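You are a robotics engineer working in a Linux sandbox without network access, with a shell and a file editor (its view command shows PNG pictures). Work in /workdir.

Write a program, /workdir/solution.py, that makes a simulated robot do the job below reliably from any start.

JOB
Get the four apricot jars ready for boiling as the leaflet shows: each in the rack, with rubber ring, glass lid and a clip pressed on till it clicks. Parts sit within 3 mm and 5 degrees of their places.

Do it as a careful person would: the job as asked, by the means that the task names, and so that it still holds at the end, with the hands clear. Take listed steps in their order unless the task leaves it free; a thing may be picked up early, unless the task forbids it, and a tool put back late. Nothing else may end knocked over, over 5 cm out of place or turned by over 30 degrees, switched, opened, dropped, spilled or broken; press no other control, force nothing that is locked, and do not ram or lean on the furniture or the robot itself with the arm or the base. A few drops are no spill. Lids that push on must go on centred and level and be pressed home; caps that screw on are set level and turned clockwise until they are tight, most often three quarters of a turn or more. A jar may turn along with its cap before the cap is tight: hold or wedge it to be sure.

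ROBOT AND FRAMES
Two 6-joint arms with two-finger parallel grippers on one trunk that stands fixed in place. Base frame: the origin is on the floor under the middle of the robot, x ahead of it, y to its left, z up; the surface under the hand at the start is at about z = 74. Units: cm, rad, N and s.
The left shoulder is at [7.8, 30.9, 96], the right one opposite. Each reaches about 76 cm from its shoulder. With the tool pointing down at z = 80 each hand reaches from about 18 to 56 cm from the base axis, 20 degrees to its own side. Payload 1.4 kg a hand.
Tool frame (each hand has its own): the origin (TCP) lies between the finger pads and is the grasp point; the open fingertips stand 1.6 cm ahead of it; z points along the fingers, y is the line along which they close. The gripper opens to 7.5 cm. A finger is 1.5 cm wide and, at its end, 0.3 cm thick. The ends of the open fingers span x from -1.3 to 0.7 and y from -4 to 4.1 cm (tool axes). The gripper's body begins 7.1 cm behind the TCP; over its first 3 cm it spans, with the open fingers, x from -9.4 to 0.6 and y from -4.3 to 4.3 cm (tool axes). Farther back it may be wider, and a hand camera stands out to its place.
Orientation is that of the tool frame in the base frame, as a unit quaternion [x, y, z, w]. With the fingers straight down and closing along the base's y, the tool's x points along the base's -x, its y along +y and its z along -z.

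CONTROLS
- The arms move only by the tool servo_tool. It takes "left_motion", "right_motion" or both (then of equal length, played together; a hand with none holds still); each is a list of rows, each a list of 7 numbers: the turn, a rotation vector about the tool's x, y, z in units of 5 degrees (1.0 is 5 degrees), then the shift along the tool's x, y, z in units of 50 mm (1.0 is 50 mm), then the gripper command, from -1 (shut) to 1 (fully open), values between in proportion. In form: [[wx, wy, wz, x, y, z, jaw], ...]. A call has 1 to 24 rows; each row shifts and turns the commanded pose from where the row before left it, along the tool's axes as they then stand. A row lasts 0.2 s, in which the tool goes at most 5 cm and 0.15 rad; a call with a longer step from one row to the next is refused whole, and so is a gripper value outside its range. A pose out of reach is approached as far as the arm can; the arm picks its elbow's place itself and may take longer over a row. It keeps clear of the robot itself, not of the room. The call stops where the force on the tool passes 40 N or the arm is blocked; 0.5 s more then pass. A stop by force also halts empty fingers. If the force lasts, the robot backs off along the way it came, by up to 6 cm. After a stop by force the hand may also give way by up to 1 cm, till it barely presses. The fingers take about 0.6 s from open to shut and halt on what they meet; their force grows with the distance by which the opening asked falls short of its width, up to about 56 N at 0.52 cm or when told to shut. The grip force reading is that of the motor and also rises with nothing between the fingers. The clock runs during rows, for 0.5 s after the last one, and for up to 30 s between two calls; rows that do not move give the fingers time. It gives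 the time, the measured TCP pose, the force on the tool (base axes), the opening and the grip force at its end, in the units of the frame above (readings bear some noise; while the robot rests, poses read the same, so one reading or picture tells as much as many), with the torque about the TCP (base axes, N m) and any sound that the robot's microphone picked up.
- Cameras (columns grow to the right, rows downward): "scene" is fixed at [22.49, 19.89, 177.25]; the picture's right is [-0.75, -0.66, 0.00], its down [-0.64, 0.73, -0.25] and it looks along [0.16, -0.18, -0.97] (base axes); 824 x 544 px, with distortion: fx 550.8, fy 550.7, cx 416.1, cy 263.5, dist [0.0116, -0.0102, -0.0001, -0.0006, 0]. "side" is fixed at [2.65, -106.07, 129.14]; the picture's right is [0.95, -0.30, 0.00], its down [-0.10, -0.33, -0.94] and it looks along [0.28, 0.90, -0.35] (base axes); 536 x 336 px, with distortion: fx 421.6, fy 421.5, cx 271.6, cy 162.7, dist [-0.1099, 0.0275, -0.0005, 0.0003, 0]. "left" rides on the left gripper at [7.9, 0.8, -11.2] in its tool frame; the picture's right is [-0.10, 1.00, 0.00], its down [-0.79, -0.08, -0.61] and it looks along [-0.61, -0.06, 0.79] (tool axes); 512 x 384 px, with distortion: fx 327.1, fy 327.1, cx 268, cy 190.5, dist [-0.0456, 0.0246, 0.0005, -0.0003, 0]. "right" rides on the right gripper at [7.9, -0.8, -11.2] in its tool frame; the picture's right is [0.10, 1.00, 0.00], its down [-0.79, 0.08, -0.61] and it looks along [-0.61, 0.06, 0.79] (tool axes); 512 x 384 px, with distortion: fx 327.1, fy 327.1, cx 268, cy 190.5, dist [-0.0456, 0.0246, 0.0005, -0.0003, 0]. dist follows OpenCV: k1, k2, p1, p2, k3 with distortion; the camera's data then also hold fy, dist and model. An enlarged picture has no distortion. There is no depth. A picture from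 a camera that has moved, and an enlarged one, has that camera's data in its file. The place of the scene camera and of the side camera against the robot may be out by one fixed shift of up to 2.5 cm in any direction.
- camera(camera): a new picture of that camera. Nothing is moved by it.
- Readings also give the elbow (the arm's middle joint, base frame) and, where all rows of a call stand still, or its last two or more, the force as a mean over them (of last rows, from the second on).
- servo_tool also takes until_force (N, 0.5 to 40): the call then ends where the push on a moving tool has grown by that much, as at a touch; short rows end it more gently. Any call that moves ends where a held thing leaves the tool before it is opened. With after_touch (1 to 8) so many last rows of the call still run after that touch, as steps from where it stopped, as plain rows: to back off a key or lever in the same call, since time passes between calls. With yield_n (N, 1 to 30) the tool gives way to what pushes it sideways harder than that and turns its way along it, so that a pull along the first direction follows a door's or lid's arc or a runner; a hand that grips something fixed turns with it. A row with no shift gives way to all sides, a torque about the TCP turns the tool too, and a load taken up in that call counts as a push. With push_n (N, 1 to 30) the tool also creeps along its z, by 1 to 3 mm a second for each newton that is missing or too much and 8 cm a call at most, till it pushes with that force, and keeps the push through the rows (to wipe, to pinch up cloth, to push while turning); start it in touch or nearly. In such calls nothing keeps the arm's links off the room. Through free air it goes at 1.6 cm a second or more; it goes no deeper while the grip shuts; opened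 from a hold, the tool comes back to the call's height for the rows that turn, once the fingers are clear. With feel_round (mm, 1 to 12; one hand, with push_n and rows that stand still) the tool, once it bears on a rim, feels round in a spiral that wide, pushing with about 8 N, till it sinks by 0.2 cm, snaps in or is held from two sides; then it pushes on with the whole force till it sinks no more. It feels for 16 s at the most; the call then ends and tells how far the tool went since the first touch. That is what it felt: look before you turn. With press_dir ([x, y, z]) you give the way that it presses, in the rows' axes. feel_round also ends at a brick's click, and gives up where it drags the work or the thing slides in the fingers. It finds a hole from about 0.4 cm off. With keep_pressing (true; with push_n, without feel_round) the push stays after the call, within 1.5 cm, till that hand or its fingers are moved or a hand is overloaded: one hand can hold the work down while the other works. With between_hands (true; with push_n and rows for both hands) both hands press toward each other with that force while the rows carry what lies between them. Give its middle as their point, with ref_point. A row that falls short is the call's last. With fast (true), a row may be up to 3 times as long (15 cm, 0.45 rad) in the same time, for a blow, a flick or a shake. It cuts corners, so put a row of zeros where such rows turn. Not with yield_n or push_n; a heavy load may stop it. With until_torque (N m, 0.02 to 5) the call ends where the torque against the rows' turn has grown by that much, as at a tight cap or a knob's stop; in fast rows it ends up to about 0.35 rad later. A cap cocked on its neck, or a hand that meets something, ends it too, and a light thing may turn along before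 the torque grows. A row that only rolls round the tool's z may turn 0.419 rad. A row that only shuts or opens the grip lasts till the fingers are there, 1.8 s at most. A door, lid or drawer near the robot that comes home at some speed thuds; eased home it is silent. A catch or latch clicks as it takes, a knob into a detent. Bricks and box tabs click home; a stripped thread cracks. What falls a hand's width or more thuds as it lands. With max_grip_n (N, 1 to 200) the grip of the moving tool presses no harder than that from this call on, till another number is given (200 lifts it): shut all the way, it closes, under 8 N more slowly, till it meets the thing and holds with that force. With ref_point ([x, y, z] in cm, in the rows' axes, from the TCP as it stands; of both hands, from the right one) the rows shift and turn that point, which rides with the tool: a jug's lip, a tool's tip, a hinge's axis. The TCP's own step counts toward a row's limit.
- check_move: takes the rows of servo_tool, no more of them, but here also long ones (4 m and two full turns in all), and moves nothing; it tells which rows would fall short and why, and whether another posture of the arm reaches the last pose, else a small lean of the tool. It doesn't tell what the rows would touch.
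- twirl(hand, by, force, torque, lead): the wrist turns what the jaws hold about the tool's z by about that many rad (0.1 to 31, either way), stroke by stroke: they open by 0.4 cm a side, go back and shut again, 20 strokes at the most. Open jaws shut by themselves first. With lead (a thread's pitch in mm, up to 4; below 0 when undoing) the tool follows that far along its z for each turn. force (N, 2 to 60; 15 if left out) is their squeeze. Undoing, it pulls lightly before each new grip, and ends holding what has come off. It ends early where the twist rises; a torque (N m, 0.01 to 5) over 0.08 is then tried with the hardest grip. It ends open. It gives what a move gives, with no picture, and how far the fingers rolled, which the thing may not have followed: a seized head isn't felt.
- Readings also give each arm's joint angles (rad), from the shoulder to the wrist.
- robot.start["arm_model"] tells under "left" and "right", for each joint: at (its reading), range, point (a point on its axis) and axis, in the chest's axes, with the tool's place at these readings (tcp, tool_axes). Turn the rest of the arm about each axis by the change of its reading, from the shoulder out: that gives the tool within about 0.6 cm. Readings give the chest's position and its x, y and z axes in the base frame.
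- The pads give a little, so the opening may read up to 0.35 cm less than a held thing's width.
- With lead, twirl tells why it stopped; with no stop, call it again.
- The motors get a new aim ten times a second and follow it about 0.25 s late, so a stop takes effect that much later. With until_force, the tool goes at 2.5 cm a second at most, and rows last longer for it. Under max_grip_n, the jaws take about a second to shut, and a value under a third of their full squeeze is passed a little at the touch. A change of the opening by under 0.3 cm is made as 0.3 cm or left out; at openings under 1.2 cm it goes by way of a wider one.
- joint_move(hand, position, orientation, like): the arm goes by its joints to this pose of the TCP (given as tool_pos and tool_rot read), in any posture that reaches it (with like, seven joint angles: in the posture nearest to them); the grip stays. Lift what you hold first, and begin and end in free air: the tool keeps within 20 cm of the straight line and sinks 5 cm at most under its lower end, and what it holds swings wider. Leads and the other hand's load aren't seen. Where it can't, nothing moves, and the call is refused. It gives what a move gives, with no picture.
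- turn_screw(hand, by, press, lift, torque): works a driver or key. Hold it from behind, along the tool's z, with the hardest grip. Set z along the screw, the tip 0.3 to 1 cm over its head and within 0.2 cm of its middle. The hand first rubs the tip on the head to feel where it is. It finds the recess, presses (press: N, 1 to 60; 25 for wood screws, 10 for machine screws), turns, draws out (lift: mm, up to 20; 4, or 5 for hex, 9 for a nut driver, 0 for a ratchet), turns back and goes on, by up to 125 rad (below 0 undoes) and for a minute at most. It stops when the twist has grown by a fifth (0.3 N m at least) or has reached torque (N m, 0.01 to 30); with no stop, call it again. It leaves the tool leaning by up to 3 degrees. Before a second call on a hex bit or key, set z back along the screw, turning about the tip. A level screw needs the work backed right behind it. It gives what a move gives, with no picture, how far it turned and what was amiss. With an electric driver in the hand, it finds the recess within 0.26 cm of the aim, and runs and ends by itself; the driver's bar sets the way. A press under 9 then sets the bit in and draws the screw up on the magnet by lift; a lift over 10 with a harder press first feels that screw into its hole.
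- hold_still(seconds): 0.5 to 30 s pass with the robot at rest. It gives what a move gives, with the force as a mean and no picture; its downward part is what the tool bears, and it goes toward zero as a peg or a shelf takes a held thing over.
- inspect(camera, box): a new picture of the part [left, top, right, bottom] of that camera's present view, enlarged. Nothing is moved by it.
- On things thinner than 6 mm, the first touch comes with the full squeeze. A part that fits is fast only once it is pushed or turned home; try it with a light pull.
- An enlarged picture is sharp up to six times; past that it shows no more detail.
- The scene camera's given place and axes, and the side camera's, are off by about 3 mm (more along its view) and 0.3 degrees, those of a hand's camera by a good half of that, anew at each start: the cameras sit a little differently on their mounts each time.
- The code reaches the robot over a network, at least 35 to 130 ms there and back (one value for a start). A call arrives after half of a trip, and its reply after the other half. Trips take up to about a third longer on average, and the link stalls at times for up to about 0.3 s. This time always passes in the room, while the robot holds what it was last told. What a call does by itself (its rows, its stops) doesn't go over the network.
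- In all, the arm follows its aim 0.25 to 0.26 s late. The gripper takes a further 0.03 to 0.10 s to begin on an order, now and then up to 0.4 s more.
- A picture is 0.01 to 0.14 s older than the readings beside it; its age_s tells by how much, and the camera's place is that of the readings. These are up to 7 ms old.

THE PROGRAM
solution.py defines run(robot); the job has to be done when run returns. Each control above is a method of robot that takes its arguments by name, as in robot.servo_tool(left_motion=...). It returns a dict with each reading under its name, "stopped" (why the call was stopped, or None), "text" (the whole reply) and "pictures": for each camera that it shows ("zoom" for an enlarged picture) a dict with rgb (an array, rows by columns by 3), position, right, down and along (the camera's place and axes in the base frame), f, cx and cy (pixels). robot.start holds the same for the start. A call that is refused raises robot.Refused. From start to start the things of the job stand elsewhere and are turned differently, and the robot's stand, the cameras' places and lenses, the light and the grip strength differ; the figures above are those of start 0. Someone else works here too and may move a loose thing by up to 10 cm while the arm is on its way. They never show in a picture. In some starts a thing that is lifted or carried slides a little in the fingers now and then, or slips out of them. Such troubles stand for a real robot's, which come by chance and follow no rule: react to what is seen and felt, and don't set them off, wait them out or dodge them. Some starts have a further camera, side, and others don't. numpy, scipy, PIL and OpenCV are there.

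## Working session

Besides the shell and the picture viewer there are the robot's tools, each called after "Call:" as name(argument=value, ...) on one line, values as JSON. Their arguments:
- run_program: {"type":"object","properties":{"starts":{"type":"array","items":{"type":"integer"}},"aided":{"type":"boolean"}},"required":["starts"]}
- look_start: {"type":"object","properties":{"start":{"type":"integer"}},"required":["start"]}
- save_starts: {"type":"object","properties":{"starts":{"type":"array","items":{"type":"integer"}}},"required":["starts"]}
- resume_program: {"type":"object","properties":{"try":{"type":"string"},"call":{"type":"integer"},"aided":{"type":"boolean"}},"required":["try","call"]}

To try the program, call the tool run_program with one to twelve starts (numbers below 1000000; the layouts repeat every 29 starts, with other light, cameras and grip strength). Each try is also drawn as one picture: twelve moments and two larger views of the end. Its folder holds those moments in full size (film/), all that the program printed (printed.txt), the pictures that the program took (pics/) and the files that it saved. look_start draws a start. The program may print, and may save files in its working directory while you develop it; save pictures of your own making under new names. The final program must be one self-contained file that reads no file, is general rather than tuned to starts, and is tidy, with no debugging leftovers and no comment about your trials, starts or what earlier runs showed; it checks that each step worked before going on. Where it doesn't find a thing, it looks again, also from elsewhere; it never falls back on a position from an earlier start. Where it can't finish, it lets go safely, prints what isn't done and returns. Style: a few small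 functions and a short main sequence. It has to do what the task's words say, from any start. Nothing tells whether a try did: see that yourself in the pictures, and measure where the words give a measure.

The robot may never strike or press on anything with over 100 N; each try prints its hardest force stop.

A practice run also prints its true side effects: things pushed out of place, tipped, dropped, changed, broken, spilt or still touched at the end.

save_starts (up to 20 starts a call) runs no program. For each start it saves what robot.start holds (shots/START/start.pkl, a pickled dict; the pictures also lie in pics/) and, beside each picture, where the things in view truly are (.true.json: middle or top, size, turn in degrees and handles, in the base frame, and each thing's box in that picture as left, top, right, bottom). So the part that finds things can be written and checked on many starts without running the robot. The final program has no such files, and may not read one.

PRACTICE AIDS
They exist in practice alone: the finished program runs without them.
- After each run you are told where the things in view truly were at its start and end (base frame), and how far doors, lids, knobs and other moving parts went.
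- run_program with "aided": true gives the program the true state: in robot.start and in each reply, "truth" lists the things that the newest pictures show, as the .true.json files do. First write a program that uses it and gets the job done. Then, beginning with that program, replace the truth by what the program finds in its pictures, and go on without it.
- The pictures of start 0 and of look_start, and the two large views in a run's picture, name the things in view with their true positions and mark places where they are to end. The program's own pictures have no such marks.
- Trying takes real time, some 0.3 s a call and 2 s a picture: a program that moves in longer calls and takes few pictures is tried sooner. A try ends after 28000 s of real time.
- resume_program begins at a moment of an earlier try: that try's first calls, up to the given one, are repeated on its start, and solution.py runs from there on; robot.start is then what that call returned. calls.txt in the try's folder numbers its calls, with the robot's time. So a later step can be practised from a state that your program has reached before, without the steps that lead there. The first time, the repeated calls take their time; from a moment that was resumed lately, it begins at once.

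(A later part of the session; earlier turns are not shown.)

Call:
run_program(starts=[61,110,97,111,44], aided=true)

```text
start 61: the program ran to its end; ended at 1355 s after 929 calls; force stops 0; side effects: none; picture: runs/054_start61/film.png
truly, at the start (base frame, cm): boiling rack middle [54.9, 2.4, 76.4], turned -90.0 degrees; apricot jar middle [38.8, 23.7, 79.0], turned -90.0 degrees; rubber ring middle [38.8, 33.5, 75.9], turned -90.0 degrees; glass lid middle [35.4, -13.3, 75.2], turned 155.0 degrees; apricot jar middle [46.6, 23.7, 79.0], turned -90.0 degrees; rubber ring middle [46.6, 33.5, 75.9], turned -90.0 degrees; glass lid middle [45.3, -19.4, 75.4], turned -2.0 degrees; apricot jar middle [54.4, 23.7, 79.0], turned -90.0 degrees; rubber ring middle [54.4, 33.5, 75.9], turned -90.0 degrees; glass lid middle [54.8, -15.9, 75.4], turned -90.0 degrees; apricot jar middle [62.2, 23.7, 79.0], turned -90.0 degrees; rubber ring middle [62.2, 33.5, 75.9], turned -90.0 degrees; glass lid middle [75.4, -22.1, 74.6], turned 175.0 degrees; spring clip middle [48.3, -32.9, 75.2], turned 10.0 degrees; spring clip middle [56.4, -25.3, 75.6], turned -28.0 degrees; spring clip middle [37.2, -35.8, 74.8], turned 8.0 degrees
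truly, at the end (base frame, cm): boiling rack middle [54.9, 2.5, 76.4], turned -90.0 degrees; apricot jar middle [60.0, -2.6, 79.1], turned -93.0 degrees; rubber ring middle [49.9, -2.6, 82.5], turned -131.0 degrees; glass lid middle [60.0, 7.5, 83.3], turned -160.0 degrees; apricot jar middle [49.8, -2.6, 79.1], turned -123.0 degrees; rubber ring middle [59.9, -2.5, 82.5], turned -114.0 degrees; glass lid middle [59.9, -2.5, 83.3], turned 12.0 degrees; apricot jar middle [60.1, 7.5, 79.1], turned -105.0 degrees; rubber ring middle [60.1, 7.5, 82.5], turned -129.0 degrees; glass lid middle [49.8, -2.6, 83.3], turned -122.0 degrees; apricot jar middle [50.0, 7.6, 79.1], turned -121.0 degrees; rubber ring middle [50.0, 7.6, 82.5], turned -120.0 degrees; glass lid middle [49.9, 7.6, 83.3], turned -159.0 degrees; spring clip middle [60.1, 7.5, 83.2], turned -90.0 degrees; spring clip middle [60.0, -2.6, 83.2], turned -91.0 degrees; spring clip middle [49.8, -2.6, 83.2], turned -91.0 degrees

start 110: the program ran to its end; ended at 1242 s after 807 calls; force stops 0; side effects: none; picture: runs/054_start110/film.png
truly, at the start (base frame, cm): boiling rack middle [40.0, 19.0, 76.4], turned -90.0 degrees; apricot jar middle [23.8, 38.7, 79.0], turned -90.0 degrees; rubber ring middle [23.8, 48.5, 75.9], turned -90.0 degrees; glass lid middle [23.6, 0.6, 75.4], turned -88.0 degrees; apricot jar middle [31.6, 38.7, 79.0], turned -90.0 degrees; rubber ring middle [31.6, 48.5, 75.9], turned -90.0 degrees; glass lid middle [31.4, 0.8, 75.4], turned -88.0 degrees; apricot jar middle [39.4, 38.7, 79.0], turned -90.0 degrees; rubber ring middle [39.4, 48.5, 75.9], turned -90.0 degrees; glass lid middle [39.2, 1.0, 75.4], turned -88.0 degrees; apricot jar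 middle [47.6, 40.2, 79.0], turned 7.0 degrees; rubber ring middle [47.2, 48.5, 75.9], turned -90.0 degrees; glass lid middle [54.0, 1.1, 74.6], turned 118.0 degrees; spring clip middle [19.0, -7.4, 75.4], turned -132.0 degrees; spring clip middle [30.5, -12.3, 75.6], turned 162.0 degrees; spring clip middle [40.1, -8.0, 75.6], turned -149.0 degrees
truly, at the end (base frame, cm): boiling rack middle [40.0, 19.0, 76.4], turned -90.0 degrees; apricot jar middle [35.0, 24.1, 79.1], turned -171.0 degrees; rubber ring middle [35.1, 24.0, 82.5], turned 171.0 degrees; glass lid middle [35.0, 24.0, 83.3], turned -30.0 degrees; apricot jar middle [35.1, 13.9, 79.1], turned -153.0 degrees; rubber ring middle [35.1, 14.0, 82.5], turned -118.0 degrees; glass lid middle [45.0, 14.0, 83.3], turned -49.0 degrees; apricot jar middle [44.9, 24.2, 79.1], turned -127.0 degrees; rubber ring middle [44.9, 24.2, 82.5], turned -116.0 degrees; glass lid middle [35.0, 13.9, 83.3], turned -85.0 degrees; apricot jar middle [45.1, 14.0, 79.1], turned -40.0 degrees; rubber ring middle [45.1, 14.0, 82.5], turned -130.0 degrees; glass lid middle [44.9, 24.1, 83.3], turned 142.0 degrees; spring clip middle [19.0, -7.3, 75.4], turned -132.0 degrees; spring clip middle [35.1, 13.9, 83.2], turned -89.0 degrees; spring clip middle [45.1, 14.0, 83.2], turned -89.0 degrees

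start 97: the program ran to its end; ended at 1541 s after 1079 calls; force stops 0; side effects: none; picture: runs/054_start97/film.png
truly, at the start (base frame, cm): boiling rack middle [57.5, 3.8, 76.4], turned -86.0 degrees; apricot jar middle [38.8, 23.7, 79.0], turned -90.0 degrees; rubber ring middle [38.8, 33.5, 75.9], turned -90.0 degrees; glass lid middle [38.7, -10.7, 75.2], turned -176.0 degrees; apricot jar middle [46.6, 23.7, 79.0], turned -90.0 degrees; rubber ring middle [46.6, 33.5, 75.9], turned -90.0 degrees; glass lid middle [46.6, -15.5, 75.4], turned -90.0 degrees; apricot jar middle [54.4, 23.7, 79.0], turned -90.0 degrees; rubber ring middle [54.4, 33.5, 75.9], turned -90.0 degrees; glass lid middle [55.0, -14.7, 75.4], turned 110.0 degrees; apricot jar middle [63.8, 25.1, 79.0], turned -150.0 degrees; rubber ring middle [62.2, 33.5, 75.9], turned -90.0 degrees; glass lid middle [69.0, -20.5, 74.6], turned 111.0 degrees; spring clip middle [45.4, -28.2, 75.6], turned 1.0 degrees; spring clip middle [59.9, -24.4, 75.6], turned 105.0 degrees; spring clip middle [48.0, -35.2, 74.8], turned 162.0 degrees
truly, at the end (base frame, cm): boiling rack middle [57.5, 3.8, 76.4], turned -86.0 degrees; apricot jar middle [62.8, -0.8, 79.1], turned -127.0 degrees; rubber ring middle [52.8, -1.4, 82.5], turned -131.0 degrees; glass lid middle [62.3, 9.2, 83.3], turned -157.0 degrees; apricot jar middle [62.2, 9.2, 79.1], turned -101.0 degrees; rubber ring middle [62.8, -0.7, 82.5], turned -113.0 degrees; glass lid middle [62.7, -0.7, 83.3], turned -58.0 degrees; apricot jar middle [52.9, -1.4, 79.1], turned -125.0 degrees; rubber ring middle [62.3, 9.2, 82.5], turned -117.0 degrees; glass lid middle [52.7, -1.4, 83.3], turned 118.0 degrees; apricot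 jar middle [52.2, 8.5, 79.1], turned -173.0 degrees; rubber ring middle [52.2, 8.5, 82.5], turned -116.0 degrees; glass lid middle [52.2, 8.5, 83.3], turned 130.0 degrees; spring clip middle [52.9, -1.4, 83.2], turned -86.0 degrees; spring clip middle [62.2, 9.2, 83.2], turned -86.0 degrees; spring clip middle [52.2, 8.5, 83.2], turned 94.0 degrees

start 111: the program ran to its end; ended at 1825 s after 1268 calls; force stops 0; side effects: none; picture: runs/054_start111/film.png
truly, at the start (base frame, cm): boiling rack middle [41.9, 14.5, 76.4], turned 173.0 degrees; apricot jar middle [23.8, 33.7, 79.0], turned -90.0 degrees; rubber ring middle [23.8, 43.5, 75.9], turned -90.0 degrees; glass lid middle [23.7, -3.5, 75.4], turned 82.0 degrees; apricot jar middle [31.6, 33.7, 79.0], turned -90.0 degrees; rubber ring middle [31.6, 43.5, 75.9], turned -90.0 degrees; glass lid middle [31.6, -5.5, 75.4], turned -90.0 degrees; apricot jar middle [39.4, 33.7, 79.0], turned -90.0 degrees; rubber ring middle [39.4, 43.5, 75.9], turned -90.0 degrees; glass lid middle [39.4, -5.5, 75.4], turned -90.0 degrees; apricot jar middle [47.2, 33.7, 79.0], turned -90.0 degrees; rubber ring middle [47.2, 43.5, 75.9], turned -90.0 degrees; glass lid middle [53.2, -7.1, 75.1], turned 114.0 degrees; spring clip middle [41.6, -24.1, 74.8], turned 158.0 degrees; spring clip middle [35.4, -13.0, 75.6], turned 26.0 degrees; spring clip middle [28.1, -24.4, 74.8], turned -139.0 degrees
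truly, at the end (base frame, cm): boiling rack middle [41.9, 14.5, 76.4], turned 173.0 degrees; apricot jar middle [37.5, 20.1, 79.1], turned -166.0 degrees; rubber ring middle [40.4, 20.3, 80.1], turned 94.0 degrees; glass lid middle [41.4, 15.1, 75.5], turned 28.0 degrees; apricot jar middle [36.4, 10.1, 79.1], turned -166.0 degrees; rubber ring middle [36.3, 10.0, 82.5], turned -141.0 degrees; glass lid middle [46.5, 8.7, 83.3], turned -71.0 degrees; apricot jar middle [46.4, 8.8, 79.1], turned -124.0 degrees; rubber ring middle [47.7, 18.9, 82.5], turned -122.0 degrees; glass lid middle [47.7, 18.9, 83.3], turned -50.0 degrees; apricot jar middle [47.6, 18.9, 79.1], turned -102.0 degrees; rubber ring middle [46.4, 8.8, 82.5], turned -123.0 degrees; glass lid middle [36.3, 10.0, 83.3], turned 107.0 degrees; spring clip middle [31.0, 2.9, 75.6], turned -45.0 degrees; spring clip middle [36.4, 10.1, 83.2], turned 173.0 degrees; spring clip middle [46.4, 8.8, 83.2], turned 173.0 degrees

start 44: the program ran to its end; ended at 1452 s after 1057 calls; force stops 0; side effects: none; picture: runs/054_start44/film.png
truly, at the start (base frame, cm): boiling rack middle [51.8, 5.5, 76.4], turned 1.0 degrees; apricot jar middle [37.2, 24.4, 79.0], turned -93.0 degrees; rubber ring middle [37.7, 34.2, 75.9], turned -93.0 degrees; glass lid middle [37.5, -12.7, 75.4], turned -2.0 degrees; apricot jar middle [45.0, 24.0, 79.0], turned -93.0 degrees; rubber ring middle [45.5, 33.8, 75.9], turned -93.0 degrees; glass lid middle [46.2, -13.6, 75.4], turned 94.0 degrees; apricot jar middle [52.8, 23.6, 79.0], turned -93.0 degrees; rubber ring middle [53.3, 33.3, 75.9], turned -93.0 degrees; glass lid middle [54.4, -15.5, 75.4], turned -90.0 degrees; apricot jar middle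 [66.1, 22.9, 78.7], turned 37.0 degrees; rubber ring middle [61.1, 32.9, 75.9], turned -93.0 degrees; glass lid middle [67.8, -11.9, 75.0], turned -122.0 degrees; spring clip middle [35.9, -22.9, 75.6], turned -134.0 degrees; spring clip middle [43.8, -28.6, 75.6], turned -53.0 degrees; spring clip middle [51.0, -25.4, 75.6], turned 92.0 degrees
truly, at the end (base frame, cm): boiling rack middle [51.8, 5.5, 76.4], turned 1.0 degrees; apricot jar middle [56.8, 0.7, 79.1], turned -103.0 degrees; rubber ring middle [47.1, 0.5, 82.5], turned -141.0 degrees; glass lid middle [56.7, 10.7, 83.3], turned 44.0 degrees; apricot jar middle [56.7, 10.7, 79.1], turned -114.0 degrees; rubber ring middle [56.7, 10.7, 82.5], turned -128.0 degrees; glass lid middle [56.8, 0.7, 83.3], turned 106.0 degrees; apricot jar middle [47.0, 0.4, 79.1], turned -104.0 degrees; rubber ring middle [56.8, 0.6, 82.5], turned -126.0 degrees; glass lid middle [47.0, 0.5, 83.3], turned -49.0 degrees; apricot jar middle [46.8, 10.5, 79.1], turned -67.0 degrees; rubber ring middle [46.7, 10.5, 82.5], turned -145.0 degrees; glass lid middle [46.7, 10.4, 83.3], turned -96.0 degrees; spring clip middle [56.8, 0.7, 83.2], turned -177.0 degrees; spring clip middle [46.8, 10.5, 83.2], turned -179.0 degrees; spring clip middle [47.0, 0.4, 83.2], turned -178.0 degrees
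```

```bash
cd /workdir; for s in 61 110 97 111 44; do echo == $s; grep -i "trouble\|missed\|askew\|STOP\|END\|SCAN\|NUDGE" runs/054_start$s/log.txt | grep -v " f " | cut -c1-140 | awk '{k=$2$3$4$5$6; if(k==p){n++}else{if(n)print "    ... x"n; n=0; print}; p=k}' | head -40; done
```

```text
== 61
 929 TROUBLE/PRINT all four jars are ready
 929 END t 1355 cpu 64 wall 1860
== 110
 197   ASKEW ring
 197 NUDGE ring [45.08 16.07 82.84] tilt 9.0 uphill 1 ('left', 'yaw -91 lean 12')
 251   ASKEW ring
 251 NUDGE ring [45.27 25.78 82.98] tilt 9.9 uphill 92 ('left', 'yaw -1 lean 13')
 483 TROUBLE/PRINT the right hand has no clear way
 664 TROUBLE/PRINT no clip can be taken
    ... x1
 681 TROUBLE/PRINT the right hand was held up on its way
    ... x9
 807 END t 1242 cpu 74 wall 1478
== 97
  78 SCAN right [17. -0. 95.] [('jar', 2, 2), ('ring', 1, 3), ('lid', 4, 0), ('clip', 4, 0)]
  88 SCAN right [ 38. -25.  88.] [('jar', 2, 2), ('ring', 1, 3), ('lid', 4, 0), ('clip', 4, 0)]
  98 SCAN right [ 49. -19.  88.] [('jar', 2, 2), ('ring', 1, 3), ('lid', 4, 0), ('clip', 4, 0)]
 110 SCAN left [38.  3. 88.] [('jar', 2, 2), ('ring', 1, 3), ('lid', 4, 0), ('clip', 4, 0)]
 123 SCAN left [48. 25. 88.] [('jar', 3, 1), ('ring', 3, 1), ('lid', 4, 0), ('clip', 4, 0)]
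 133 SCAN left [38. 38. 88.] [('jar', 3, 1), ('ring', 3, 1), ('lid', 4, 0), ('clip', 4, 0)]
 157 TROUBLE/PRINT the left hand met something on its way down
    ... x1
 307    STOP stopped in row 4 (left hand): the held thing left the tool; the commanded pose is now the measured one
 310 TROUBLE/PRINT a jar has slipped in the fingers
 627    STOP stopped in row 4 (right hand): the held thing left the tool; the commanded pose is now the measured one
 630 TROUBLE/PRINT a lid has slipped in the fingers
 739 TROUBLE/PRINT the left hand cannot reach [63.9 -0.3 83.5]
1079 TROUBLE/PRINT all four jars are ready
1079 END t 1541 cpu 149 wall 1963
== 111
 313 TROUBLE/PRINT the left hand met something on its way down
    ... x6
 963 TROUBLE/PRINT a clip is not where it was seen
1034 TROUBLE/PRINT the seat for a clip is not where it was
1050 NUDGE lid [37.63 19.07 84.06] tilt 8.9 uphill 166 ('left', 'yaw -103 lean 12')
1066 NUDGE lid [37.31 18.76 83.32] tilt 7.5 uphill -172 ('left', 'yaw -79 lean 16')
1170 TROUBLE/PRINT the seat for a clip is not where it was
1186 NUDGE lid [38.06 19.06 84.11] tilt 10.2 uphill 174 ('left', 'yaw -95 lean 27')
1190 NUDGE lid [38.4  18.85 83.76] tilt 18.1 uphill 171 ('left', 'yaw -86 lean 32')
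1208 TROUBLE/PRINT a lid is not where it was seen
1235 SCAN left [22. 19. 95.] [('jar', 0, 0), ('ring', 0, 0), ('lid', 0, 1), ('clip', 1, 0)]
1241 SCAN right [28. -8. 95.] [('jar', 0, 0), ('ring', 0, 0), ('lid', 1, 0), ('clip', 1, 0)]
1256 TROUBLE/PRINT the left hand met something on its way down
1267 TROUBLE/PRINT a lid is out of reach
1267 END t 1825 cpu 154 wall 2372
== 44
 169 TROUBLE/PRINT the seat for a jar is not where it was
 201 TROUBLE/PRINT a jar is not where it was seen
 232    STOP stopped in row 4 (left hand): the held thing left the tool; the commanded pose is now the measured one
 235 TROUBLE/PRINT a jar has slipped in the fingers
 342   MISSED width 0.0 F [-1.3, -0.7, 1.0]
 344 TROUBLE/PRINT the fingers missed a ring
 396   ASKEW ring
 396 NUDGE ring [56.05  9.69 83.11] tilt 8.3 uphill 136 ('left', 'yaw 19 lean 29')
 446   ASKEW ring
 466   MISSED width 0.0 F [-1.2, 0.3, 1.2]
 468 TROUBLE/PRINT the fingers missed a ring
 502 SCAN left [24. 26. 95.] [('jar', 0, 0), ('ring', 0, 1), ('lid', 4, 0), ('clip', 4, 0)]
 512 SCAN right [17. -2. 95.] [('jar', 0, 0), ('ring', 0, 1), ('lid', 4, 0), ('clip', 4, 0)]
 520 SCAN right [ 24. -26.  95.] [('jar', 0, 0), ('ring', 0, 1), ('lid', 4, 0), ('clip', 4, 0)]
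 528 SCAN right [ 38. -25.  88.] [('jar', 0, 0), ('ring', 0, 1), ('lid', 4, 0), ('clip', 4, 0)]
 536 SCAN right [ 49. -19.  88.] [('jar', 0, 0), ('ring', 0, 1), ('lid', 4, 0), ('clip', 4, 0)]
 546 SCAN left [38.  5. 88.] [('jar', 0, 0), ('ring', 0, 1), ('lid', 4, 0), ('clip', 4, 0)]
 554 SCAN left [48. 25. 88.] [('jar', 0, 0), ('ring', 0, 1), ('lid', 4, 0), ('clip', 4, 0)]
 562 SCAN left [38. 38. 88.] [('jar', 0, 0), ('ring', 0, 1), ('lid', 4, 0), ('clip', 4, 0)]
 562 TROUBLE/PRINT no ring is in sight
 827 TROUBLE/PRINT the left hand cannot reach [56.7  9.7 83.7]
1057 TROUBLE/PRINT all four jars are ready
1057 END t 1452 cpu 120 wall 1827
```

```bash
cd /workdir && sed -n '/^ 672/,/^ 684/p' runs/054_start110/log.txt | cut -c1-220; sed -n '/^ 478/,/^ 486/p' runs/054_start110/log.txt | cut -c1-200; echo; sed -n '/^ 300/,/^ 335/p' runs/054_start111/log.txt | cut -c1-180
```

```text
 672 SURVEY [('jar', 0, 0), ('ring', 0, 0), ('lid', 0, 0), ('clip', 1, 0)]
 673      f travel  n10 want [-639. -191.  190.   -5.   -8.  -39.] short [ -6.  10. -16.  -2.  -0.  -6.] p [ 9.63 59.6  99.81] cmd [-10.  21. -36.  13. -15. -12.] F [-1.1, -1.4, -1.4]
 673 PLAN none clip
 673 TROUBLE/PRINT no clip can be taken
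 674      f go      n9 want [ 621.  212. -228.    9.    9.   25.] short [-10.  11. -12.  -0.  -0.  -9.] p [-10.03  60.62 100.03] cmd [ -3.  23. -32.  15. -15. -15.] F [2.4, -2.0, -2.1]
 676 rack [40.06 20.77 74.9 ] 90.0 [0.06 1.76 0.  ]
 677 SURVEY [('jar', 0, 0), ('ring', 0, 0), ('lid', 0, 0), ('clip', 1, 0)]
 678      f travel  n9 want [-638. -191.  201.  -10.  -10.  -40.] short [-11.   8. -14.  12.  -3.  -8.] p [ 9.56 59.96 99.86] cmd [-15.  19. -34.  -2. -18. -13.] F [-1.1, -0.8, 0.5]
 678 PLAN clip 3 right [18.1 -5.8 74.8] tilt 96 yaw 51 lean 25 r4.7 to [38.  -6.7 75.6] yaw -9 lean 34 t 1005 cpu 64
 681    TEXT right hand out of reach, approached as far as the arm can: row 4 (row 4: the arm would meet the robot's body; short by 2.7 cm and 0.035 rad)
 681      f travel  n30 want [1512.  714.  -25. -118. -284.  -80.] short [  11.  177.   -8. -110.   12.    8.] p [17.97 -6.25 87.07] cmd [-0.  0. -0.  0.  0. -0.] F [-0.6, -0.1, 1.6]
 681   TRAVEL the right hand was held up on its way goal [18.1  -5.67 81.89] [ 0.9   0.58  1.86  1.03 -0.28 -0.04] at [17.97 -6.25 87.07] [ 0.88  0.41  1.87  1.14 -0.29 -0.05]
 681 TROUBLE/PRINT the right hand was held up on its way
 683      f stroke  n5 want [   0. -256.    0.   71.    1.    3.] short [ -0. -11.  -6.  11. -17.  -9.] p [18.23 -6.3  93.02] cmd [  5. -29.  -4.  23.  -2.   7.] F [1.5, 0.7, 0.6]
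 686      f travel  n29 want [-1499.  -293.    13.   -46.   273.    69.] short [-4.  6. -3. -7. -5. -5.] p [ 25.79 -42.63  99.05] cmd [-11. -12.  17. -17.  10.  12.] F [3.1, -0.3, 1.2]
 687      f go      n9 want [ 614.  210. -226.   22.    6.   21.] short [ 5. 10.  4. -0.  5.  8.] p [ -9.81  61.2  100.45] cmd [ 12.  22. -16.  15. -10.   2.] F [1.7, -3.5, -2.4]
 689 rack [40.06 20.77 74.9 ] 90.0 [0.06 1.76 0.  ]
 690 SURVEY [('jar', 0, 0), ('ring', 0, 0), ('lid', 0, 0), ('clip', 1, 0)]
 692      f travel  n10 want [-626. -196.  217.  -12.   -4.  -21.] short [-5. -8. 10. -2. -1. -6.] p [  9.73  60.18 100.05] cmd [ -9.   3. -10. -16. -16. -12.] F [-0.4, -1.9, -2.0]
 692 PLAN clip 3 right [18.1 -5.6 75.2] tilt 98 yaw 51 lean 28 r2.7 to [38.  -6.7 75.6] yaw -9 lean 38 t 1030 cpu 65
 695    TEXT right hand out of reach, approached as far as the arm can: row 4 (row 4: the arm would meet the robot's body; short by 2.4 cm and 0.035 rad)
 695      f travel  n30 want [1526.  810. -142.  -15. -253.  -69.] short [ 15. 157. -12. -95.   5.   7.] p [18.19 -6.14 86.98] cmd [-0.  1. -1.  0.  0. -0.] F [0.3, -0.4, 1.6]
 695   TRAVEL the right hand was held up on its way goal [18.2  -5.37 82.4 ] [ 0.92  0.66  1.75  1.15 -0.24 -0.02] at [18.19 -6.14 86.98] [ 0.9   0.51  1.76  1.24 -0.25 -0.03]
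 695 TROUBLE/PRINT the right hand was held up on its way
 697      f stroke  n5 want [   0. -246.    0.   72.    0.    2.] short [ -2. -10.  -2.  16. -16.  -8.] p [18.55 -6.02 92.99] cmd [  3. -28.  -0.  28.  -2.   8.] F [2.8, 2.2, 0.4]
 700      f travel  n28 want [-1524.  -407.   123.  -151.   232.    43.] short [ 5. -2. -1. -6. -2. -4.] p [ 25.75 -42.83  98.94] cmd [ -1. -20.  19. -16.  13.  13.] F [2.0, -1.3, 0.8]
 701      f go      n9 want [ 621.  194. -200.    8.    6.   23.] short [ 6. 18.  1.  4.  5.  8.] p [ -9.78  61.21 100.62] cmd [ 13.  30. -19.  20.  -9.   3.] F [2.0, -2.9, -1.9]
 703 rack [40.06 20.77 74.9 ] 90.0 [0.06 1.76 0.  ]
 704 SURVEY [('jar', 0, 0), ('ring', 0, 0), ('lid', 0, 0), ('clip', 1, 0)]
 706      f travel  n10 want [-626. -199.  213.  -12.   -4.  -24.] short [-7. -9. -1.  6. -3. -7.] p [ 9.71 60.12 99.74] cmd [-10.   2. -21.  -8. -18. -13.] F [-0.3, -1.9, -1.6]
 706 PLAN clip 3 right [18.1 -5.7 75.1] tilt 96 yaw 51 lean 21 r3.9 to [37.9 -6.7 75.6] yaw 16 lean 30 t 1055 cpu 66
 709    TEXT right hand out of reach, approached as far as the arm can: row 7 (row 7: the arm would meet the robot's body; short by 2.6 cm and 0.035 rad)
 709      f travel  n33 want [1511.  610.   79. -249. -280.  -47.] short [  12.  148.   26. -140.    8.    1.] p [18.02 -6.21 87.16] cmd [ 0.  0.  0. -0.  0.  0.] F [0.8, -1.8, 1.5]
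 709   TRAVEL the right hand was held up on its way goal [18.13 -5.57 82.4 ] [ 0.9   0.46  1.97  0.91 -0.28 -0.01] at [18.02 -6.21 87.16] [ 0.88  0.32  1.94  1.05 -0.28 -0.01]
 709 TROUBLE/PRINT the right hand was held up on its way
 711      f stroke  n5 want [   0. -263.    0.   70.    1.    2.] short [ -1.  -1.  -4.   9. -15.  -4.] p [18.25 -6.27 93.45] cmd [  4. -19.  -2.  21.  -1.  13.] F [1.7, 1.6, 0.4]
 714      f travel  n28 want [-1494.  -200.   -62.    33.   271.    32.] short [ -3.   1. -10.  -2.  -2.  -8.] p [ 25.78 -42.57  98.74] cmd [ -9. -17.  10. -12.  13.   9.] F [2.8, -0.6, 1.8]
 715      f go      n9 want [ 620.  191. -209.   14.    5.   21.] short [ 1. 19. -0.  9.  0.  6.] p [ -9.9   61.25 100.62] cmd [  8.  31. -20.  25. -14.   0.] F [1.8, -3.1, -2.1]
 717 rack [40.06 20.77 74.9 ] 90.0 [0.06 1.76 0.  ]
 718 SURVEY [('jar', 0, 0), ('ring', 0, 0), ('lid', 0, 0), ('clip', 1, 0)]
 720      f travel  n10 want [-628. -195.  211.   -8.   -6.  -23.] short [-5.  0. -1. -4. -3. -8.] p [ 9.74 59.92 99.97] cmd [ -9.  11. -21.  12. -18. -14.] F [-0.4, -1.1, -0.6]
 720 PLAN clip 3 right [18.1 -5.7 75.1] tilt 96 yaw 51 lean 21 r3.5 to [37.9 -6.7 75.6] yaw 16 lean 30 t 1081 cpu 67
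 723    TEXT right hand out of reach, approached as far as the arm can: row 7 (row 7: the arm would meet the robot's body; short by 2.4 cm and 0.035 rad)
 723      f travel  n33 want [1503.  609.   74. -248. -280.  -53.] short [   8.  148.   29. -140.    9.   -1.] p [17.97 -6.09 87.17] cmd [-0. -0.  1. -1. -0. -0.] F [0.9, -0.2, 0.2]
 723   TRAVEL the right hand was held up on its way goal [18.12 -5.59 82.38] [ 0.9   0.46  1.98  0.91 -0.28 -0.01] at [17.97 -6.09 87.17] [ 0.89  0.32  1.95  1.05 -0.28 -0.01]
 723 TROUBLE/PRINT the right hand was held up on its way
 725      f stroke  n5 want [   0. -262.    0.   70.    0.    2.] short [ -1.  -4.  -2.   2. -15.  -5.] p [18.15 -6.17 93.41] cmd [  4. -22.  -0.  14.  -0.  11.] F [1.4, 1.2, 0.6]
 728      f travel  n28 want [-1503.  -195.   -60.    45.   269.    24.] short [ 2. -4. -2. -4. -3. -4.] p [ 25.81 -42.8   98.84] cmd [ -4. -22.  19. -14.  12.  12.] F [2.0, -0.8, 0.7]
 729      f go      n10 want [ 623.  201. -210.    5.    6.   22.] short [ 5. 13.  3. -8. 15.  4.] p [ -9.83  60.86 100.46] cmd [ 12.  25. -17.   7.   1.  -1.] F [1.3, -2.3, -2.0]
 731 rack [40.06 20.77 74.9 ] 90.0 [0.06 1.76 0.  ]
 732 SURVEY [('jar', 0, 0), ('ring', 0, 0), ('lid', 0, 0), ('clip', 1, 0)]
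 734      f travel  n10 want [-629. -199.  216.  -18.    5.  -27.] short [-1. -1. -2.  2.  1. -2.] p [ 9.81 59.96 99.91] cmd [ -5.  10. -22. -12. -13.  -8.] F [-0.6, -1.2, -1.0]
 734 PLAN clip 3 right [18.1 -5.8 74.8] tilt 96 yaw 51 lean 25 r3.9 to [38.  -6.7 75.6] yaw -9 lean 34 t 1107 cpu 68
 737    TEXT right hand out of reach, approached as far as the arm can: row 2 (row 2: the arm would meet the robot's body; short by 2.4 cm and 0.0 rad)
 737      f travel  n28 want [1509.  721.  -32. -130. -285.  -79.] short [   7.  102.   73. -193.   -4.   -2.] p [18.18 -6.17 87.1 ] cmd [-0.  0.  0. -0.  0. -0.] F [-0.4, -0.7, 1.6]
 737   TRAVEL the right hand was held up on its way goal [18.15 -5.6  82.  ] [ 0.9   0.58  1.86  1.03 -0.28 -0.04] at [18.18 -6.17 87.1 ] [ 0.89  0.48  1.79  1.22 -0.28 -0.04]
 737 TROUBLE/PRINT the right hand was held up on its way
 739      f stroke  n5 want [   0. -248.    0.   71.    0.    5.] short [ -0. -10.  -9.  14.  14.   6.] p [18.09 -5.93 93.13] cmd [  5. -28.  -7.  26.   2.  23.] F [1.9, 0.4, 0.3]
 742      f travel  n29 want [-1501.  -376.    86.  -126.   289.    59.] short [-0.  6. -6. -4. -2. -4.] p [ 25.76 -42.65  98.95] cmd [ -7. -12.  14. -14.  13.  13.] F [2.6, -2.1, 1.3]
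 743      f go      n9 want [ 627.  200. -210.    9.   11.   28.] short [ 7.  4. 22.  3.  6.  8.] p [ -9.99  61.64 100.75] cmd [14. 16.  2. 18. -8.  2.] F [2.2, -2.9, -2.1]
 745 rack [40.06 20.77 74.9 ] 90.0 [0.06 1.76 0.  ]
 746 SURVEY [('jar', 0, 0), ('ring', 0, 0), ('lid', 0, 0), ('clip', 1, 0)]
 748      f travel  n10 want [-626. -199.  235.  -11.   -2.  -22.] short [-5.  7. -3. -1. -4. -6.] p [  9.74  59.86 100.08] cmd [ -9.  17. -23. -15. -18. -11.] F [-0.7, -2.5, -2.1]
 748 PLAN clip 3 right [18.1 -5.7 75.1] tilt 98 yaw 51 lean 19 r2.9 to [37.9 -6.7 75.6] yaw 16 lean 30 t 1132 cpu 69
 751    TEXT right hand out of reach, approached as far as the arm can: row 7 (row 7: the arm would meet the robot's body; short by 2.5 cm and 0.035 rad)
 751      f travel  n33 want [1516.  601.   90. -265. -258.  -27.] short [  13.  141.   41. -146.    5.    1.] p [18.2  -6.04 87.2 ] cmd [-0.  1. -1.  0.  0. -0.] F [0.1, -1.1, 0.6]
 751   TRAVEL the right hand was held up on its way goal [18.08 -5.58 82.37] [ 0.91  0.45  1.99  0.89 -0.26  0.01] at [18.2  -6.04 87.2 ] [ 0.89  0.31  1.95  1.04 -0.26  0.01]
 751 TROUBLE/PRINT the right hand was held up on its way
 753      f stroke  n5 want [   0. -261.    0.   68.    0.    2.] short [ -1.  -4.  -6.  10. -11.  -5.] p [18.38 -6.05 93.37] cmd [  4. -22.  -4.  22.   4.  12.] F [1.2, 0.2, 0.2]
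 756      f travel  n28 want [-1509.  -195.   -66.    51.   248.     8.] short [  0.   5. -11.   1.  -4.  -7.] p [ 25.73 -42.68  98.8 ] cmd [ -6. -13.  10. -10.  11.  10.] F [1.8, -1.3, 2.2]
 757      f go      n9 want [ 622.  207. -213.    9.    5.   26.] short [11. -4. 24.  3.  6.  8.] p [ -9.92  61.8  100.58] cmd [18.  8.  4. 19. -8.  2.] F [1.5, -1.5, -0.9]
 759 rack [40.06 20.77 74.9 ] 90.0 [0.06 1.76 0.  ]
 760 SURVEY [('jar', 0, 0), ('ring', 0, 0), ('lid', 0, 0), ('clip', 1, 0)]
 762      f travel  n10 want [-627. -205.  237.   -6.   -2.  -22.] short [-5. -8.  6. -6. -2. -4.] p [ 9.74 60.05 99.94] cmd [ -8.   3. -14.   9. -16. -10.] F [-0.9, -0.8, -2.3]
 762 PLAN clip 3 right [18.1 -5.7 75.2] tilt 96 yaw 51 lean 21 r4.5 to [37.9 -6.7 75.6] yaw 16 lean 30 t 1157 cpu 70
 765    TEXT right hand out of reach, approached as far as the arm can: row 7 (row 7: the arm would meet the robot's body; short by 2.3 cm and 0.035 rad)
 765      f travel  n33 want [1504.  607.   78. -250. -284.  -55.] short [  13.  143.   29. -136.    6.    4.] p [18.14 -6.17 87.06] cmd [-0.  0. -0.  0. -0. -1.] F [0.9, 0.3, 0.9]
 765   TRAVEL the right hand was held up on its way goal [18.13 -5.59 82.43] [ 0.9   0.45  1.98  0.9  -0.28 -0.01] at [18.14 -6.17 87.06] [ 0.88  0.32  1.95  1.04 -0.28 -0.01]
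 765 TROUBLE/PRINT the right hand was held up on its way
 767      f stroke  n5 want [   0. -261.    0.   70.    0.    2.] short [ -1. -14.  -3.   6. -17.  -6.] p [18.41 -6.22 93.05] cmd [  4. -32.  -1.  18.  -2.  11.] F [1.8, -0.1, -0.1]
 770      f travel  n29 want [-1495.  -198.   -64.    54.   269.    37.] short [ 0.  5. -7. -3. -6. -4.] p [ 25.7  -42.71  98.92] cmd [ -6. -13.  14. -14.  10.  13.] F [1.8, -0.6, 1.5]
 771      f go      n9 want [ 622.  193. -202.    3.    8.   27.] short [ 7. 21. -6. -5. 14.  2.] p [ -9.69  60.77 100.49] cmd [ 14.  33. -26.  10.   0.  -3.] F [1.4, -2.3, -1.0]
 773 rack [40.06 20.77 74.9 ] 90.0 [0.06 1.76 0.  ]
 774 SURVEY [('jar', 0, 0), ('ring', 0, 0), ('lid', 0, 0), ('clip', 1, 0)]
 776      f travel  n10 want [-627. -199.  213.  -18.    5.  -28.] short [-2. -4.  1.  0. -1. -7.] p [ 9.8  60.01 99.92] cmd [ -6.   7. -19. -14. -16. -13.] F [-0.2, -2.3, -2.0]
 776 PLAN clip 3 right [18.1 -5.8 74.8] tilt 96 yaw 51 lean 25 r4.4 to [38.  -6.7 75.6] yaw -9 lean 34 t 1183 cpu 71
 779    TEXT right hand out of reach, approached as far as the arm can: row 2 (row 2: the arm would meet the robot's body; short by 2.8 cm and 0.0 rad)
 779      f travel  n28 want [1509.  733.  -42. -124. -283.  -78.] short [  -5.  109.   75. -195.   -2.  -15.] p [17.89 -5.9  87.36] cmd [-0.  1. -1.  1.  0. -0.] F [0.1, 0.3, 1.9]
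 779   TRAVEL the right hand was held up on its way goal [18.16 -5.58 82.04] [ 0.9   0.58  1.86  1.03 -0.28 -0.04] at [17.89 -5.9  87.36] [ 0.9   0.48  1.78  1.23 -0.27 -0.02]
 779 TROUBLE/PRINT the right hand was held up on its way
 781      f stroke  n5 want [   0. -249.    0.   68.    0.    5.] short [  1. -15.  -3.  10.  15.   3.] p [17.86 -5.61 93.42] cmd [  6. -33.  -1.  22.   3.  19.] F [1.5, 1.4, 0.9]
 784      f travel  n29 want [-1510.  -374.   104.  -135.   289.    52.] short [ -2.   7. -13.   3.  -2.  -3.] p [ 25.78 -42.62  98.82] cmd [ -8. -11.   8.  -7.  13.  14.] F [1.9, 0.1, 1.8]
 785      f go      n10 want [ 627.  196. -207.    9.    8.   22.] short [-1. 13.  3.  9.  4. 11.] p [-10.02  61.24 100.54] cmd [  6.  25. -17.  25. -10.   5.] F [2.4, -2.3, -2.7]
 787 rack [40.06 20.77 74.9 ] 90.0 [0.06 1.76 0.  ]
 788 SURVEY [('jar', 0, 0), ('ring', 0, 0), ('lid', 0, 0), ('clip', 1, 0)]
 790      f travel  n10 want [-630. -196.  215.   -9.   -5.  -18.] short [-1. -4.  2. -8.  0. -6.] p [ 9.81 59.9  99.94] cmd [ -4.   7. -18.   8. -14. -12.] F [-1.1, -1.5, -1.0]
 790 PLAN clip 3 right [18.1 -5.6 75.2] tilt 99 yaw 50 lean 19 r3.4 to [37.9 -6.7 75.6] yaw 16 lean 30 t 1208 cpu 73
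 793    TEXT right hand out of reach, approached as far as the arm can: row 7 (row 7: the arm would meet the robot's body; short by 2.6 cm and 0.035 rad)
 793      f travel  n33 want [1522.  598.   81. -257. -244.   -9.] short [  15.  149.   32. -142.    3.   -0.] p [18.14 -6.18 87.28] cmd [ 0. -0.  0. -0.  0.  0.] F [0.8, 0.1, 0.9]
 793   TRAVEL the right hand was held up on its way goal [18.07 -5.53 82.47] [ 0.92  0.44  1.98  0.9  -0.24  0.03] at [18.14 -6.18 87.28] [ 0.9   0.3   1.95  1.04 -0.24  0.03]
 793 TROUBLE/PRINT the right hand was held up on its way
 795      f stroke  n5 want [   0. -262.    0.   68.    0.    2.] short [ -1.  -5.  -1.   7. -10.  -4.] p [18.36 -6.09 93.54] cmd [  4. -23.   1.  19.   5.  12.] F [1.5, 1.7, 0.8]
 798      f travel  n28 want [-1516.  -183.   -66.    56.   234.   -12.] short [-2.  1. -5. -1. -4. -5.] p [ 25.84 -42.7   98.86] cmd [ -9. -17.  15. -11.  11.  12.] F [1.9, -1.4, 1.5]
 799      f go      n10 want [ 627.  197. -205.   -0.   11.   25.] short [  5.  11.   3. -10.  14.   5.] p [ -9.82  60.88 100.41] cmd [ 12.  23. -17.   5.  -0.  -1.] F [1.7, -2.3, -2.5]
 801 rack [40.07 20.77 74.9 ] 90.0 [0.06 1.76 0.  ]
 802 SURVEY [('jar', 0, 0), ('ring', 0, 0), ('lid', 0, 0), ('clip', 1, 0)]
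 804      f travel  n10 want [-626. -192.  217.  -19.    3.  -28.] short [ 3. -9.  7. -0.  0. -1.] p [ 9.95 60.14 99.93] cmd [ -1.   2. -13. -14. -14.  -7.] F [-0.2, -1.8, -1.3]
 804 PLAN clip 3 right [18.1 -5.7 75.1] tilt 96 yaw 51 lean 20 r3.8 to [37.9 -6.7 75.6] yaw 16 lean 30 t 1234 cpu 74
 807    TEXT right hand out of reach, approached as far as the arm can: row 7 (row 7: the arm would meet the robot's body; short by 2.4 cm and 0.035 rad)
 807      f travel  n33 want [1506.  602.   86. -257. -277.  -44.] short [   8.  142.   34. -146.    7.    3.] p [17.96 -6.13 87.13] cmd [-0.  1. -2.  1.  0. -0.] F [1.9, 0.1, 1.4]
 807   TRAVEL the right hand was held up on its way goal [18.1  -5.59 82.37] [ 0.9   0.45  1.98  0.9  -0.27 -0.  ] at [17.96 -6.13 87.13] [ 0.89  0.32  1.95  1.04 -0.28 -0.  ]
 807 TROUBLE/PRINT the right hand was held up on its way
 807 END t 1242 cpu 74 wall 1478
 807 END t 1242 cpu 74 wall 1478
 478      f stroke  n1 want [ 0.  8.  0. -9.  3. -1.] short [-0. -2. -1.  1. -1.  1.] p [ 38.68   7.05 100.71] cmd [ -4.  15.  -3. -21.  16.  -9.] F [-1.6, 0.7, -0.8]
 479      f stroke  n4 want [ 0. 62.  0. 13.  0.  7.] short [-0.  3. -1.  7. -3.  0.] p [38.77  6.94 98.4 ] cmd [-4. 19. -4. 20. 13. 16.] F [-1.2, 0.7, 0.2]
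 480      f trim    n1 want [ 0.  0.  0.  6. -4.  0.] short [ 0.  0.  1. -3.  1. -1.] p [38.66  7.1  98.36] cmd [-3.  5. -3. 14. -9. 15.] F [-0.8, 0.5, -0.5]
 480   lowered miss [ 0.04 -0.03 -0.08] [ 0.9 -0.8  0. ] F [-0.8, 0.5, -0.5]
 481   hold left 6.56 miss [ 0.01 -0.01 -0.09]
 483      f go      n7 want [-162.  -56.  118.  -75. -161.   14.] short [ -5.  -5.  -3.  10.  -1. -11.] p [38.77 -0.74 98.59] cmd [-10. -32.  16.  -3. -14.   2.] F [1.6, 1.3, -1.7]
 483   TRAVEL the right hand has no clear way goal [ 26. -43.  99.] [-0.62 -0.14  1.89  1.15  0.    0.04] at [38.77 -0.74 98.59] [ 0.29  0.59  2.13 -1.18 -1.29  1.7 ]
 483 TROUBLE/PRINT the right hand has no clear way
 486      f travel  n67 want [ -903.  -729.  -240.  2325.  1292. -1665.] short [-4. -6. -6. -0. -0. -2.] p [ 26.09 -42.9   98.49] cmd [ -9.  12. -26.  14.  12.  11.] F [-1.5, 1.8, -1.7]

 300      f trim    n1 want [  0.   0.   0. -13.   5.   0.] short [ 0. -0.  1. -5.  2. -0.] p [23.44 42.44 76.79] cmd [ -7.   1.   3. -18.  14. -11.] F [-1.8, -0.2, 1.2]
 301      f trim    n1 want [ 0.  0.  0. -3.  2. -0.] short [ 0. -0.  0. -3. -0. -0.] p [23.47 42.42 76.79] cmd [ -7.   1.   4. -19.  13. -10.] F [-2.7, -1.0, 0.8]
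 301   lowered miss [0.06 0.04 0.2 ] [ 0.4 -0.3  0. ] F [-2.7, -1.0, 0.8]
 304      f stroke  n3 want [   0. -157.    0.  123.    0.    0.] short [ 0. -1. -2.  9. -2. -2.] p [23.74 42.52 79.75] cmd [ -7. -23.   1.  22.  11. -12.] F [2.1, 1.1, -1.7]
 306      f go      n2 want [-49. -11. -78.  81. -16. -48.] short [-10.   5.  -2.   8.  -5. -12.] p [25.64 42.7  81.48] cmd [-18. -19. -24.  26. -23. -22.] F [-0.3, 0.5, -1.8]
 307      f stroke  n3 want [  0. 102.   0. -70.   9.  -4.] short [-0. -7. -1. 10.  1.  6.] p [25.74 42.62 79.27] cmd [-11.   2.   2.  -8.  14. -12.] F [-1.5, -0.1, 0.7]
 308   see open_gap   ring s0.66 d [ 0.4  -0.2  -0.06] r4 tilt 2.2 err [-0.49  0.48 -0.14] T 0 
 309      f go      n2 want [-26. -20. -14.  40.  -0.  44.] short [-2. -5.  7.  2. -5. -6.] p [26.27 42.27 79.88] cmd [-13. -28. -17.  24.   8.   5.] F [-1.4, 0.2, -1.3]
 310      f stroke  n2 want [  0.  74.   0. -51.  -5.   0.] short [ 0. -1.  1.  5.  2. -4.] p [26.15 42.3  78.35] cmd [-11.   6.   3.  -7. -19.   3.] F [-0.7, 0.5, 1.3]
 311      f trim    n1 want [ 0.  0.  0. 18.  5. -9.] short [ 0. -0.  1. -3.  1. -1.] p [26.03 42.18 78.36] cmd [-11.   1.   3.  20.  14. -14.] F [-1.0, 1.9, 0.3]
 312      f stroke  n3 want [  0.  69.   0. -66.   0.  -1.] short [  0.  27.   8. -54.  -4.  -2.] p [25.71 41.9  77.57] cmd [-11.  33.  10. -63.   9. -17.] F [-4.5, -1.3, 18.1]
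 313      f stroke  n1 want [  0.  32.   0. -44.  -7.  -3.] short [  0.  30.   4. -48.  -1.  -1.] p [25.73 41.97 77.57] cmd [-11.  35.   7. -56. -20. -15.] F [-3.5, -2.1, 18.3]
 313 TROUBLE/PRINT the left hand met something on its way down
 315      f stroke  n5 want [   0. -309.    0.  197.    0.    0.] short [ 0. -1.  1. -2.  0.  1.] p [25.73 41.96 84.1 ] cmd [-11. -25.   4.  20. -19. -13.] F [0.4, 0.8, 0.5]
 316      f travel  n12 want [ 875.  120. -772.  570.  209.  914.] short [ 2.  7.  6. -8. -1. 10.] p [ 10.28  59.84 100.46] cmd [  7.  14. -18.  13.  13.  17.] F [-0.8, -2.4, -1.9]
 317      f go      n9 want [ 607.  179. -183.   15.    1.   13.] short [ 8. 13. -2. -5. 11. 10.] p [ -9.76  60.87 100.36] cmd [ 13.  21. -26.  16.  -9.  -4.] F [2.5, -2.2, -1.8]
 319 rack [41.48 13.5  74.9 ] -7.8 [-0.43 -1.01  0.  ]
 328 SURVEY [('jar', 0, 0), ('ring', 1, 0), ('lid', 4, 0), ('clip', 4, 0)]
 329      f travel  n10 want [-591. -154.  186.  -27.    9.    7.] short [ 5. -3.  7. -2.  5.  5.] p [  9.85  59.86 100.09] cmd [ -6.   4. -16. -10. -14. -10.] F [-0.9, -2.7, -1.5]
 329 PLAN ring 1 left [24.  42.  75.9] tilt 1 yaw 78 lean 8 r9.5 to [37.2 19.1 82.6] yaw -48 lean 9 t 467 cpu 37
 331      f travel  n19 want [-771. -121.  825. -629.  -47. -624.] short [-1.  2. -6. -8.  4.  3.] p [24.02 41.62 83.2 ] cmd [-12.   8.  17. -16. -16. -11.] F [0.3, 1.5, 0.9]
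 332   see approach   ring s0.73 d [-0.5   0.65 -0.1 ] r5 tilt 2.1 err [-0.36  0.71 -0.09] T 0 
 333      f stroke  n5 want [   0.  203.    0. -126.  -53.  -59.] short [ 1. -0.  1.  1.  1. -4.] p [23.84 42.39 79.09] cmd [-10.   5.   4.  -8. -19. -19.] F [-0.4, 0.4, 0.8]
 334      f stroke  n4 want [  0. 100.   0. -81.  -0.  -5.] short [ 0.  3. -0.  5.  2.  3.] p [24.15 42.63 77.06] cmd [-11.   9.   3.  -4. -17. -14.] F [0.0, 0.2, 1.9]
 335      f trim    n1 want [ 0.  0.  0. 19.  2.  7.] short [ 1.  0.  0. -1. -4.  1.] p [24.05 42.47 77.08] cmd [-10.   1.   4.  20.  10.   8.] F [-0.3, 1.7, 0.3]
```

```bash
cd /workdir && grep -l "robot's body" runs/0[3-5]*/log.txt; grep "fingers left\|cal left" runs/054_start111/log.txt | cut -c1-150 | tail -3;  sed -n '/^ 285/,/^ 560/p' runs/054_start111/log.txt | grep -v " f \|rack\|SURVEY" | cut -c1-130 | head -48
```

```text
runs/054_start110/log.txt
runs/054_start111/log.txt
  46   cal left [31.  4. 88.] [-0.01  0.12  0.01] [ 0.37  0.56 -0.47] fit [2.1 4.  1.  2.6 2.9]
  49   cal left [42. 43. 95.] [ 0.17 -0.25  0.17] [-0.31 -0.18  0.1 ] fit [2.6 4.2 1.5 2.8 3.  2. ]
  52   cal left [40.  7. 95.] [ 0.08 -0.01  0.14] [ 0.63 -0.12 -0.03] fit [3.2 4.4 1.3 3.3 2.9 2.2 2.9]
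 287   lowered miss [-0.01 -0.02 -0.08] [0.1 0.2 0.2] F [-1.2, 0.2, 0.4]
 290   see install    ring s0.67 d [-0.07 -0.1  -0.22] r3 tilt 1.1 err [ 0.02 -0.38 -0.12] T 0 
 290   DONE ring true off [0.  0.  3.4] tilt 0 yaw 
 290 PLAN ring 1 left [23.5 42.6 75.9] tilt 1 yaw 90 lean 15 r9.3 to [37.2 19.1 82.6] yaw -19 lean 14 t 420 cpu 33
 294   see approach   ring s0.75 d [-0.48  0.07 -0.12] r4 tilt 2.4 err [-0.49  0.68 -0.09] T 0 
 301   lowered miss [0.06 0.04 0.2 ] [ 0.4 -0.3  0. ] F [-2.7, -1.0, 0.8]
 308   see open_gap   ring s0.66 d [ 0.4  -0.2  -0.06] r4 tilt 2.2 err [-0.49  0.48 -0.14] T 0 
 313 TROUBLE/PRINT the left hand met something on its way down
 329 PLAN ring 1 left [24.  42.  75.9] tilt 1 yaw 78 lean 8 r9.5 to [37.2 19.1 82.6] yaw -48 lean 9 t 467 cpu 37
 332   see approach   ring s0.73 d [-0.5   0.65 -0.1 ] r5 tilt 2.1 err [-0.36  0.71 -0.09] T 0 
 335   lowered miss [-0.03  0.04 -0.08] [-0.3  0.3  0. ] F [-0.3, 1.7, 0.3]
 342   see open_gap   ring s0.65 d [ 0.04 -0.17 -0.08] r3 tilt 2.2 err [-0.53  0.63 -0.17] T 0 
 348 TROUBLE/PRINT the left hand met something on its way down
 364 PLAN ring 1 left [24.2 42.  75.9] tilt 0 yaw 90 lean 14 r9.7 to [37.2 19.1 82.6] yaw -36 lean 14 t 508 cpu 42
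 367   see approach   ring s0.71 d [-0.56  0.66 -0.09] r3 tilt 2.2 err [-0.43  0.78 -0.09] T 0 
 371   lowered miss [ 0.01  0.04 -0.08] [-0.8  0.3  0.2] F [0.8, 0.0, 0.2]
 378   see open_gap   ring s0.66 d [ 0.15 -0.05 -0.05] r3 tilt 2.3 err [-0.58  0.72 -0.15] T 0 
 382 TROUBLE/PRINT the left hand met something on its way down
 398 PLAN ring 1 left [24.5 42.  75.9] tilt 1 yaw -258 lean 15 r9.9 to [37.2 19.1 82.6] yaw -39 lean 14 t 546 cpu 46
 402   see approach   ring s0.73 d [-0.58  0.57 -0.09] r3 tilt 2.2 err [-0.46  0.7  -0.07] T 0 
 406   lowered miss [ 0.05  0.08 -0.03] [-0.5  0.4 -0.1] F [-0.5, 0.0, 0.7]
 413   see open_gap   ring s0.66 d [ 0.07  0.06 -0.06] r2 tilt 2.1 err [-0.58  0.56 -0.13] T 0 
 417 TROUBLE/PRINT the left hand met something on its way down
 433 PLAN ring 1 left [24.7 42.2 75.9] tilt 0 yaw -270 lean 20 r10.5 to [37.2 19.1 82.6] yaw 38 lean 20 t 586 cpu 50
 436   see approach   ring s0.74 d [-0.58  0.63 -0.08] r3 tilt 2.4 err [-0.48  0.74 -0.09] T 0 
 442   lowered miss [-0.06  0.01  0.04] [-0.1 -0.3  0.3] F [-0.4, -0.1, 0.6]
 449   see open_gap   ring s0.68 d [ 0.28 -0.26 -0.12] r1 tilt 2.4 err [-0.5   0.58 -0.21] T 0 
 456 TROUBLE/PRINT the left hand met something on its way down
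 472 PLAN ring 1 left [25.  42.1 75.9] tilt 1 yaw 90 lean 9 r10.1 to [37.2 19.1 82.6] yaw -6 lean 9 t 630 cpu 55
 475   see approach   ring s0.71 d [-0.58  0.67 -0.07] r2 tilt 2.3 err [-0.44  0.79 -0.08] T 0 
 480   lowered miss [0.06 0.04 0.09] [-1.3 -0.3 -0. ] F [-1.9, -1.6, 0.8]
 487   see open_gap   ring s0.62 d [-0.09 -0.16 -0.07] r4 tilt 2.1 err [-0.53  0.62 -0.15] T 0 
 491 TROUBLE/PRINT the left hand met something on its way down
 507 PLAN ring 1 left [25.  42.1 75.9] tilt 0 yaw -258 lean 20 r10.0 to [37.2 19.1 82.6] yaw -41 lean 20 t 670 cpu 59
 510   see approach   ring s0.73 d [-0.56  0.59 -0.08] r2 tilt 2.4 err [-0.42  0.71 -0.05] T 0 
 517   lowered miss [-0.13  0.07  0.11] [-0.1  0.5  0. ] F [-1.4, -0.2, 0.5]
 524   see open_gap   ring s0.68 d [-0.05 -0.02 -0.1 ] r1 tilt 2.5 err [-0.57  0.59 -0.15] T 0 
 528 TROUBLE/PRINT the left hand met something on its way down
 544 PLAN ring 1 left [25.  42.2 75.9] tilt 0 yaw -258 lean 9 r9.9 to [37.2 19.1 82.6] yaw -70 lean 9 t 710 cpu 64
 547   see approach   ring s0.73 d [-0.58  0.6  -0.1 ] r2 tilt 2.4 err [-0.5   0.75 -0.08] T 0 
 552   lowered miss [-0.02  0.05  0.01] [-0.5 -0.4  0.2] F [-0.1, 0.5, 0.6]
 559   see open_gap   ring s0.67 d [ 0.23 -0.13 -0.1 ] r0 tilt 2.4 err [-0.57  0.52 -0.18] T 0 
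```

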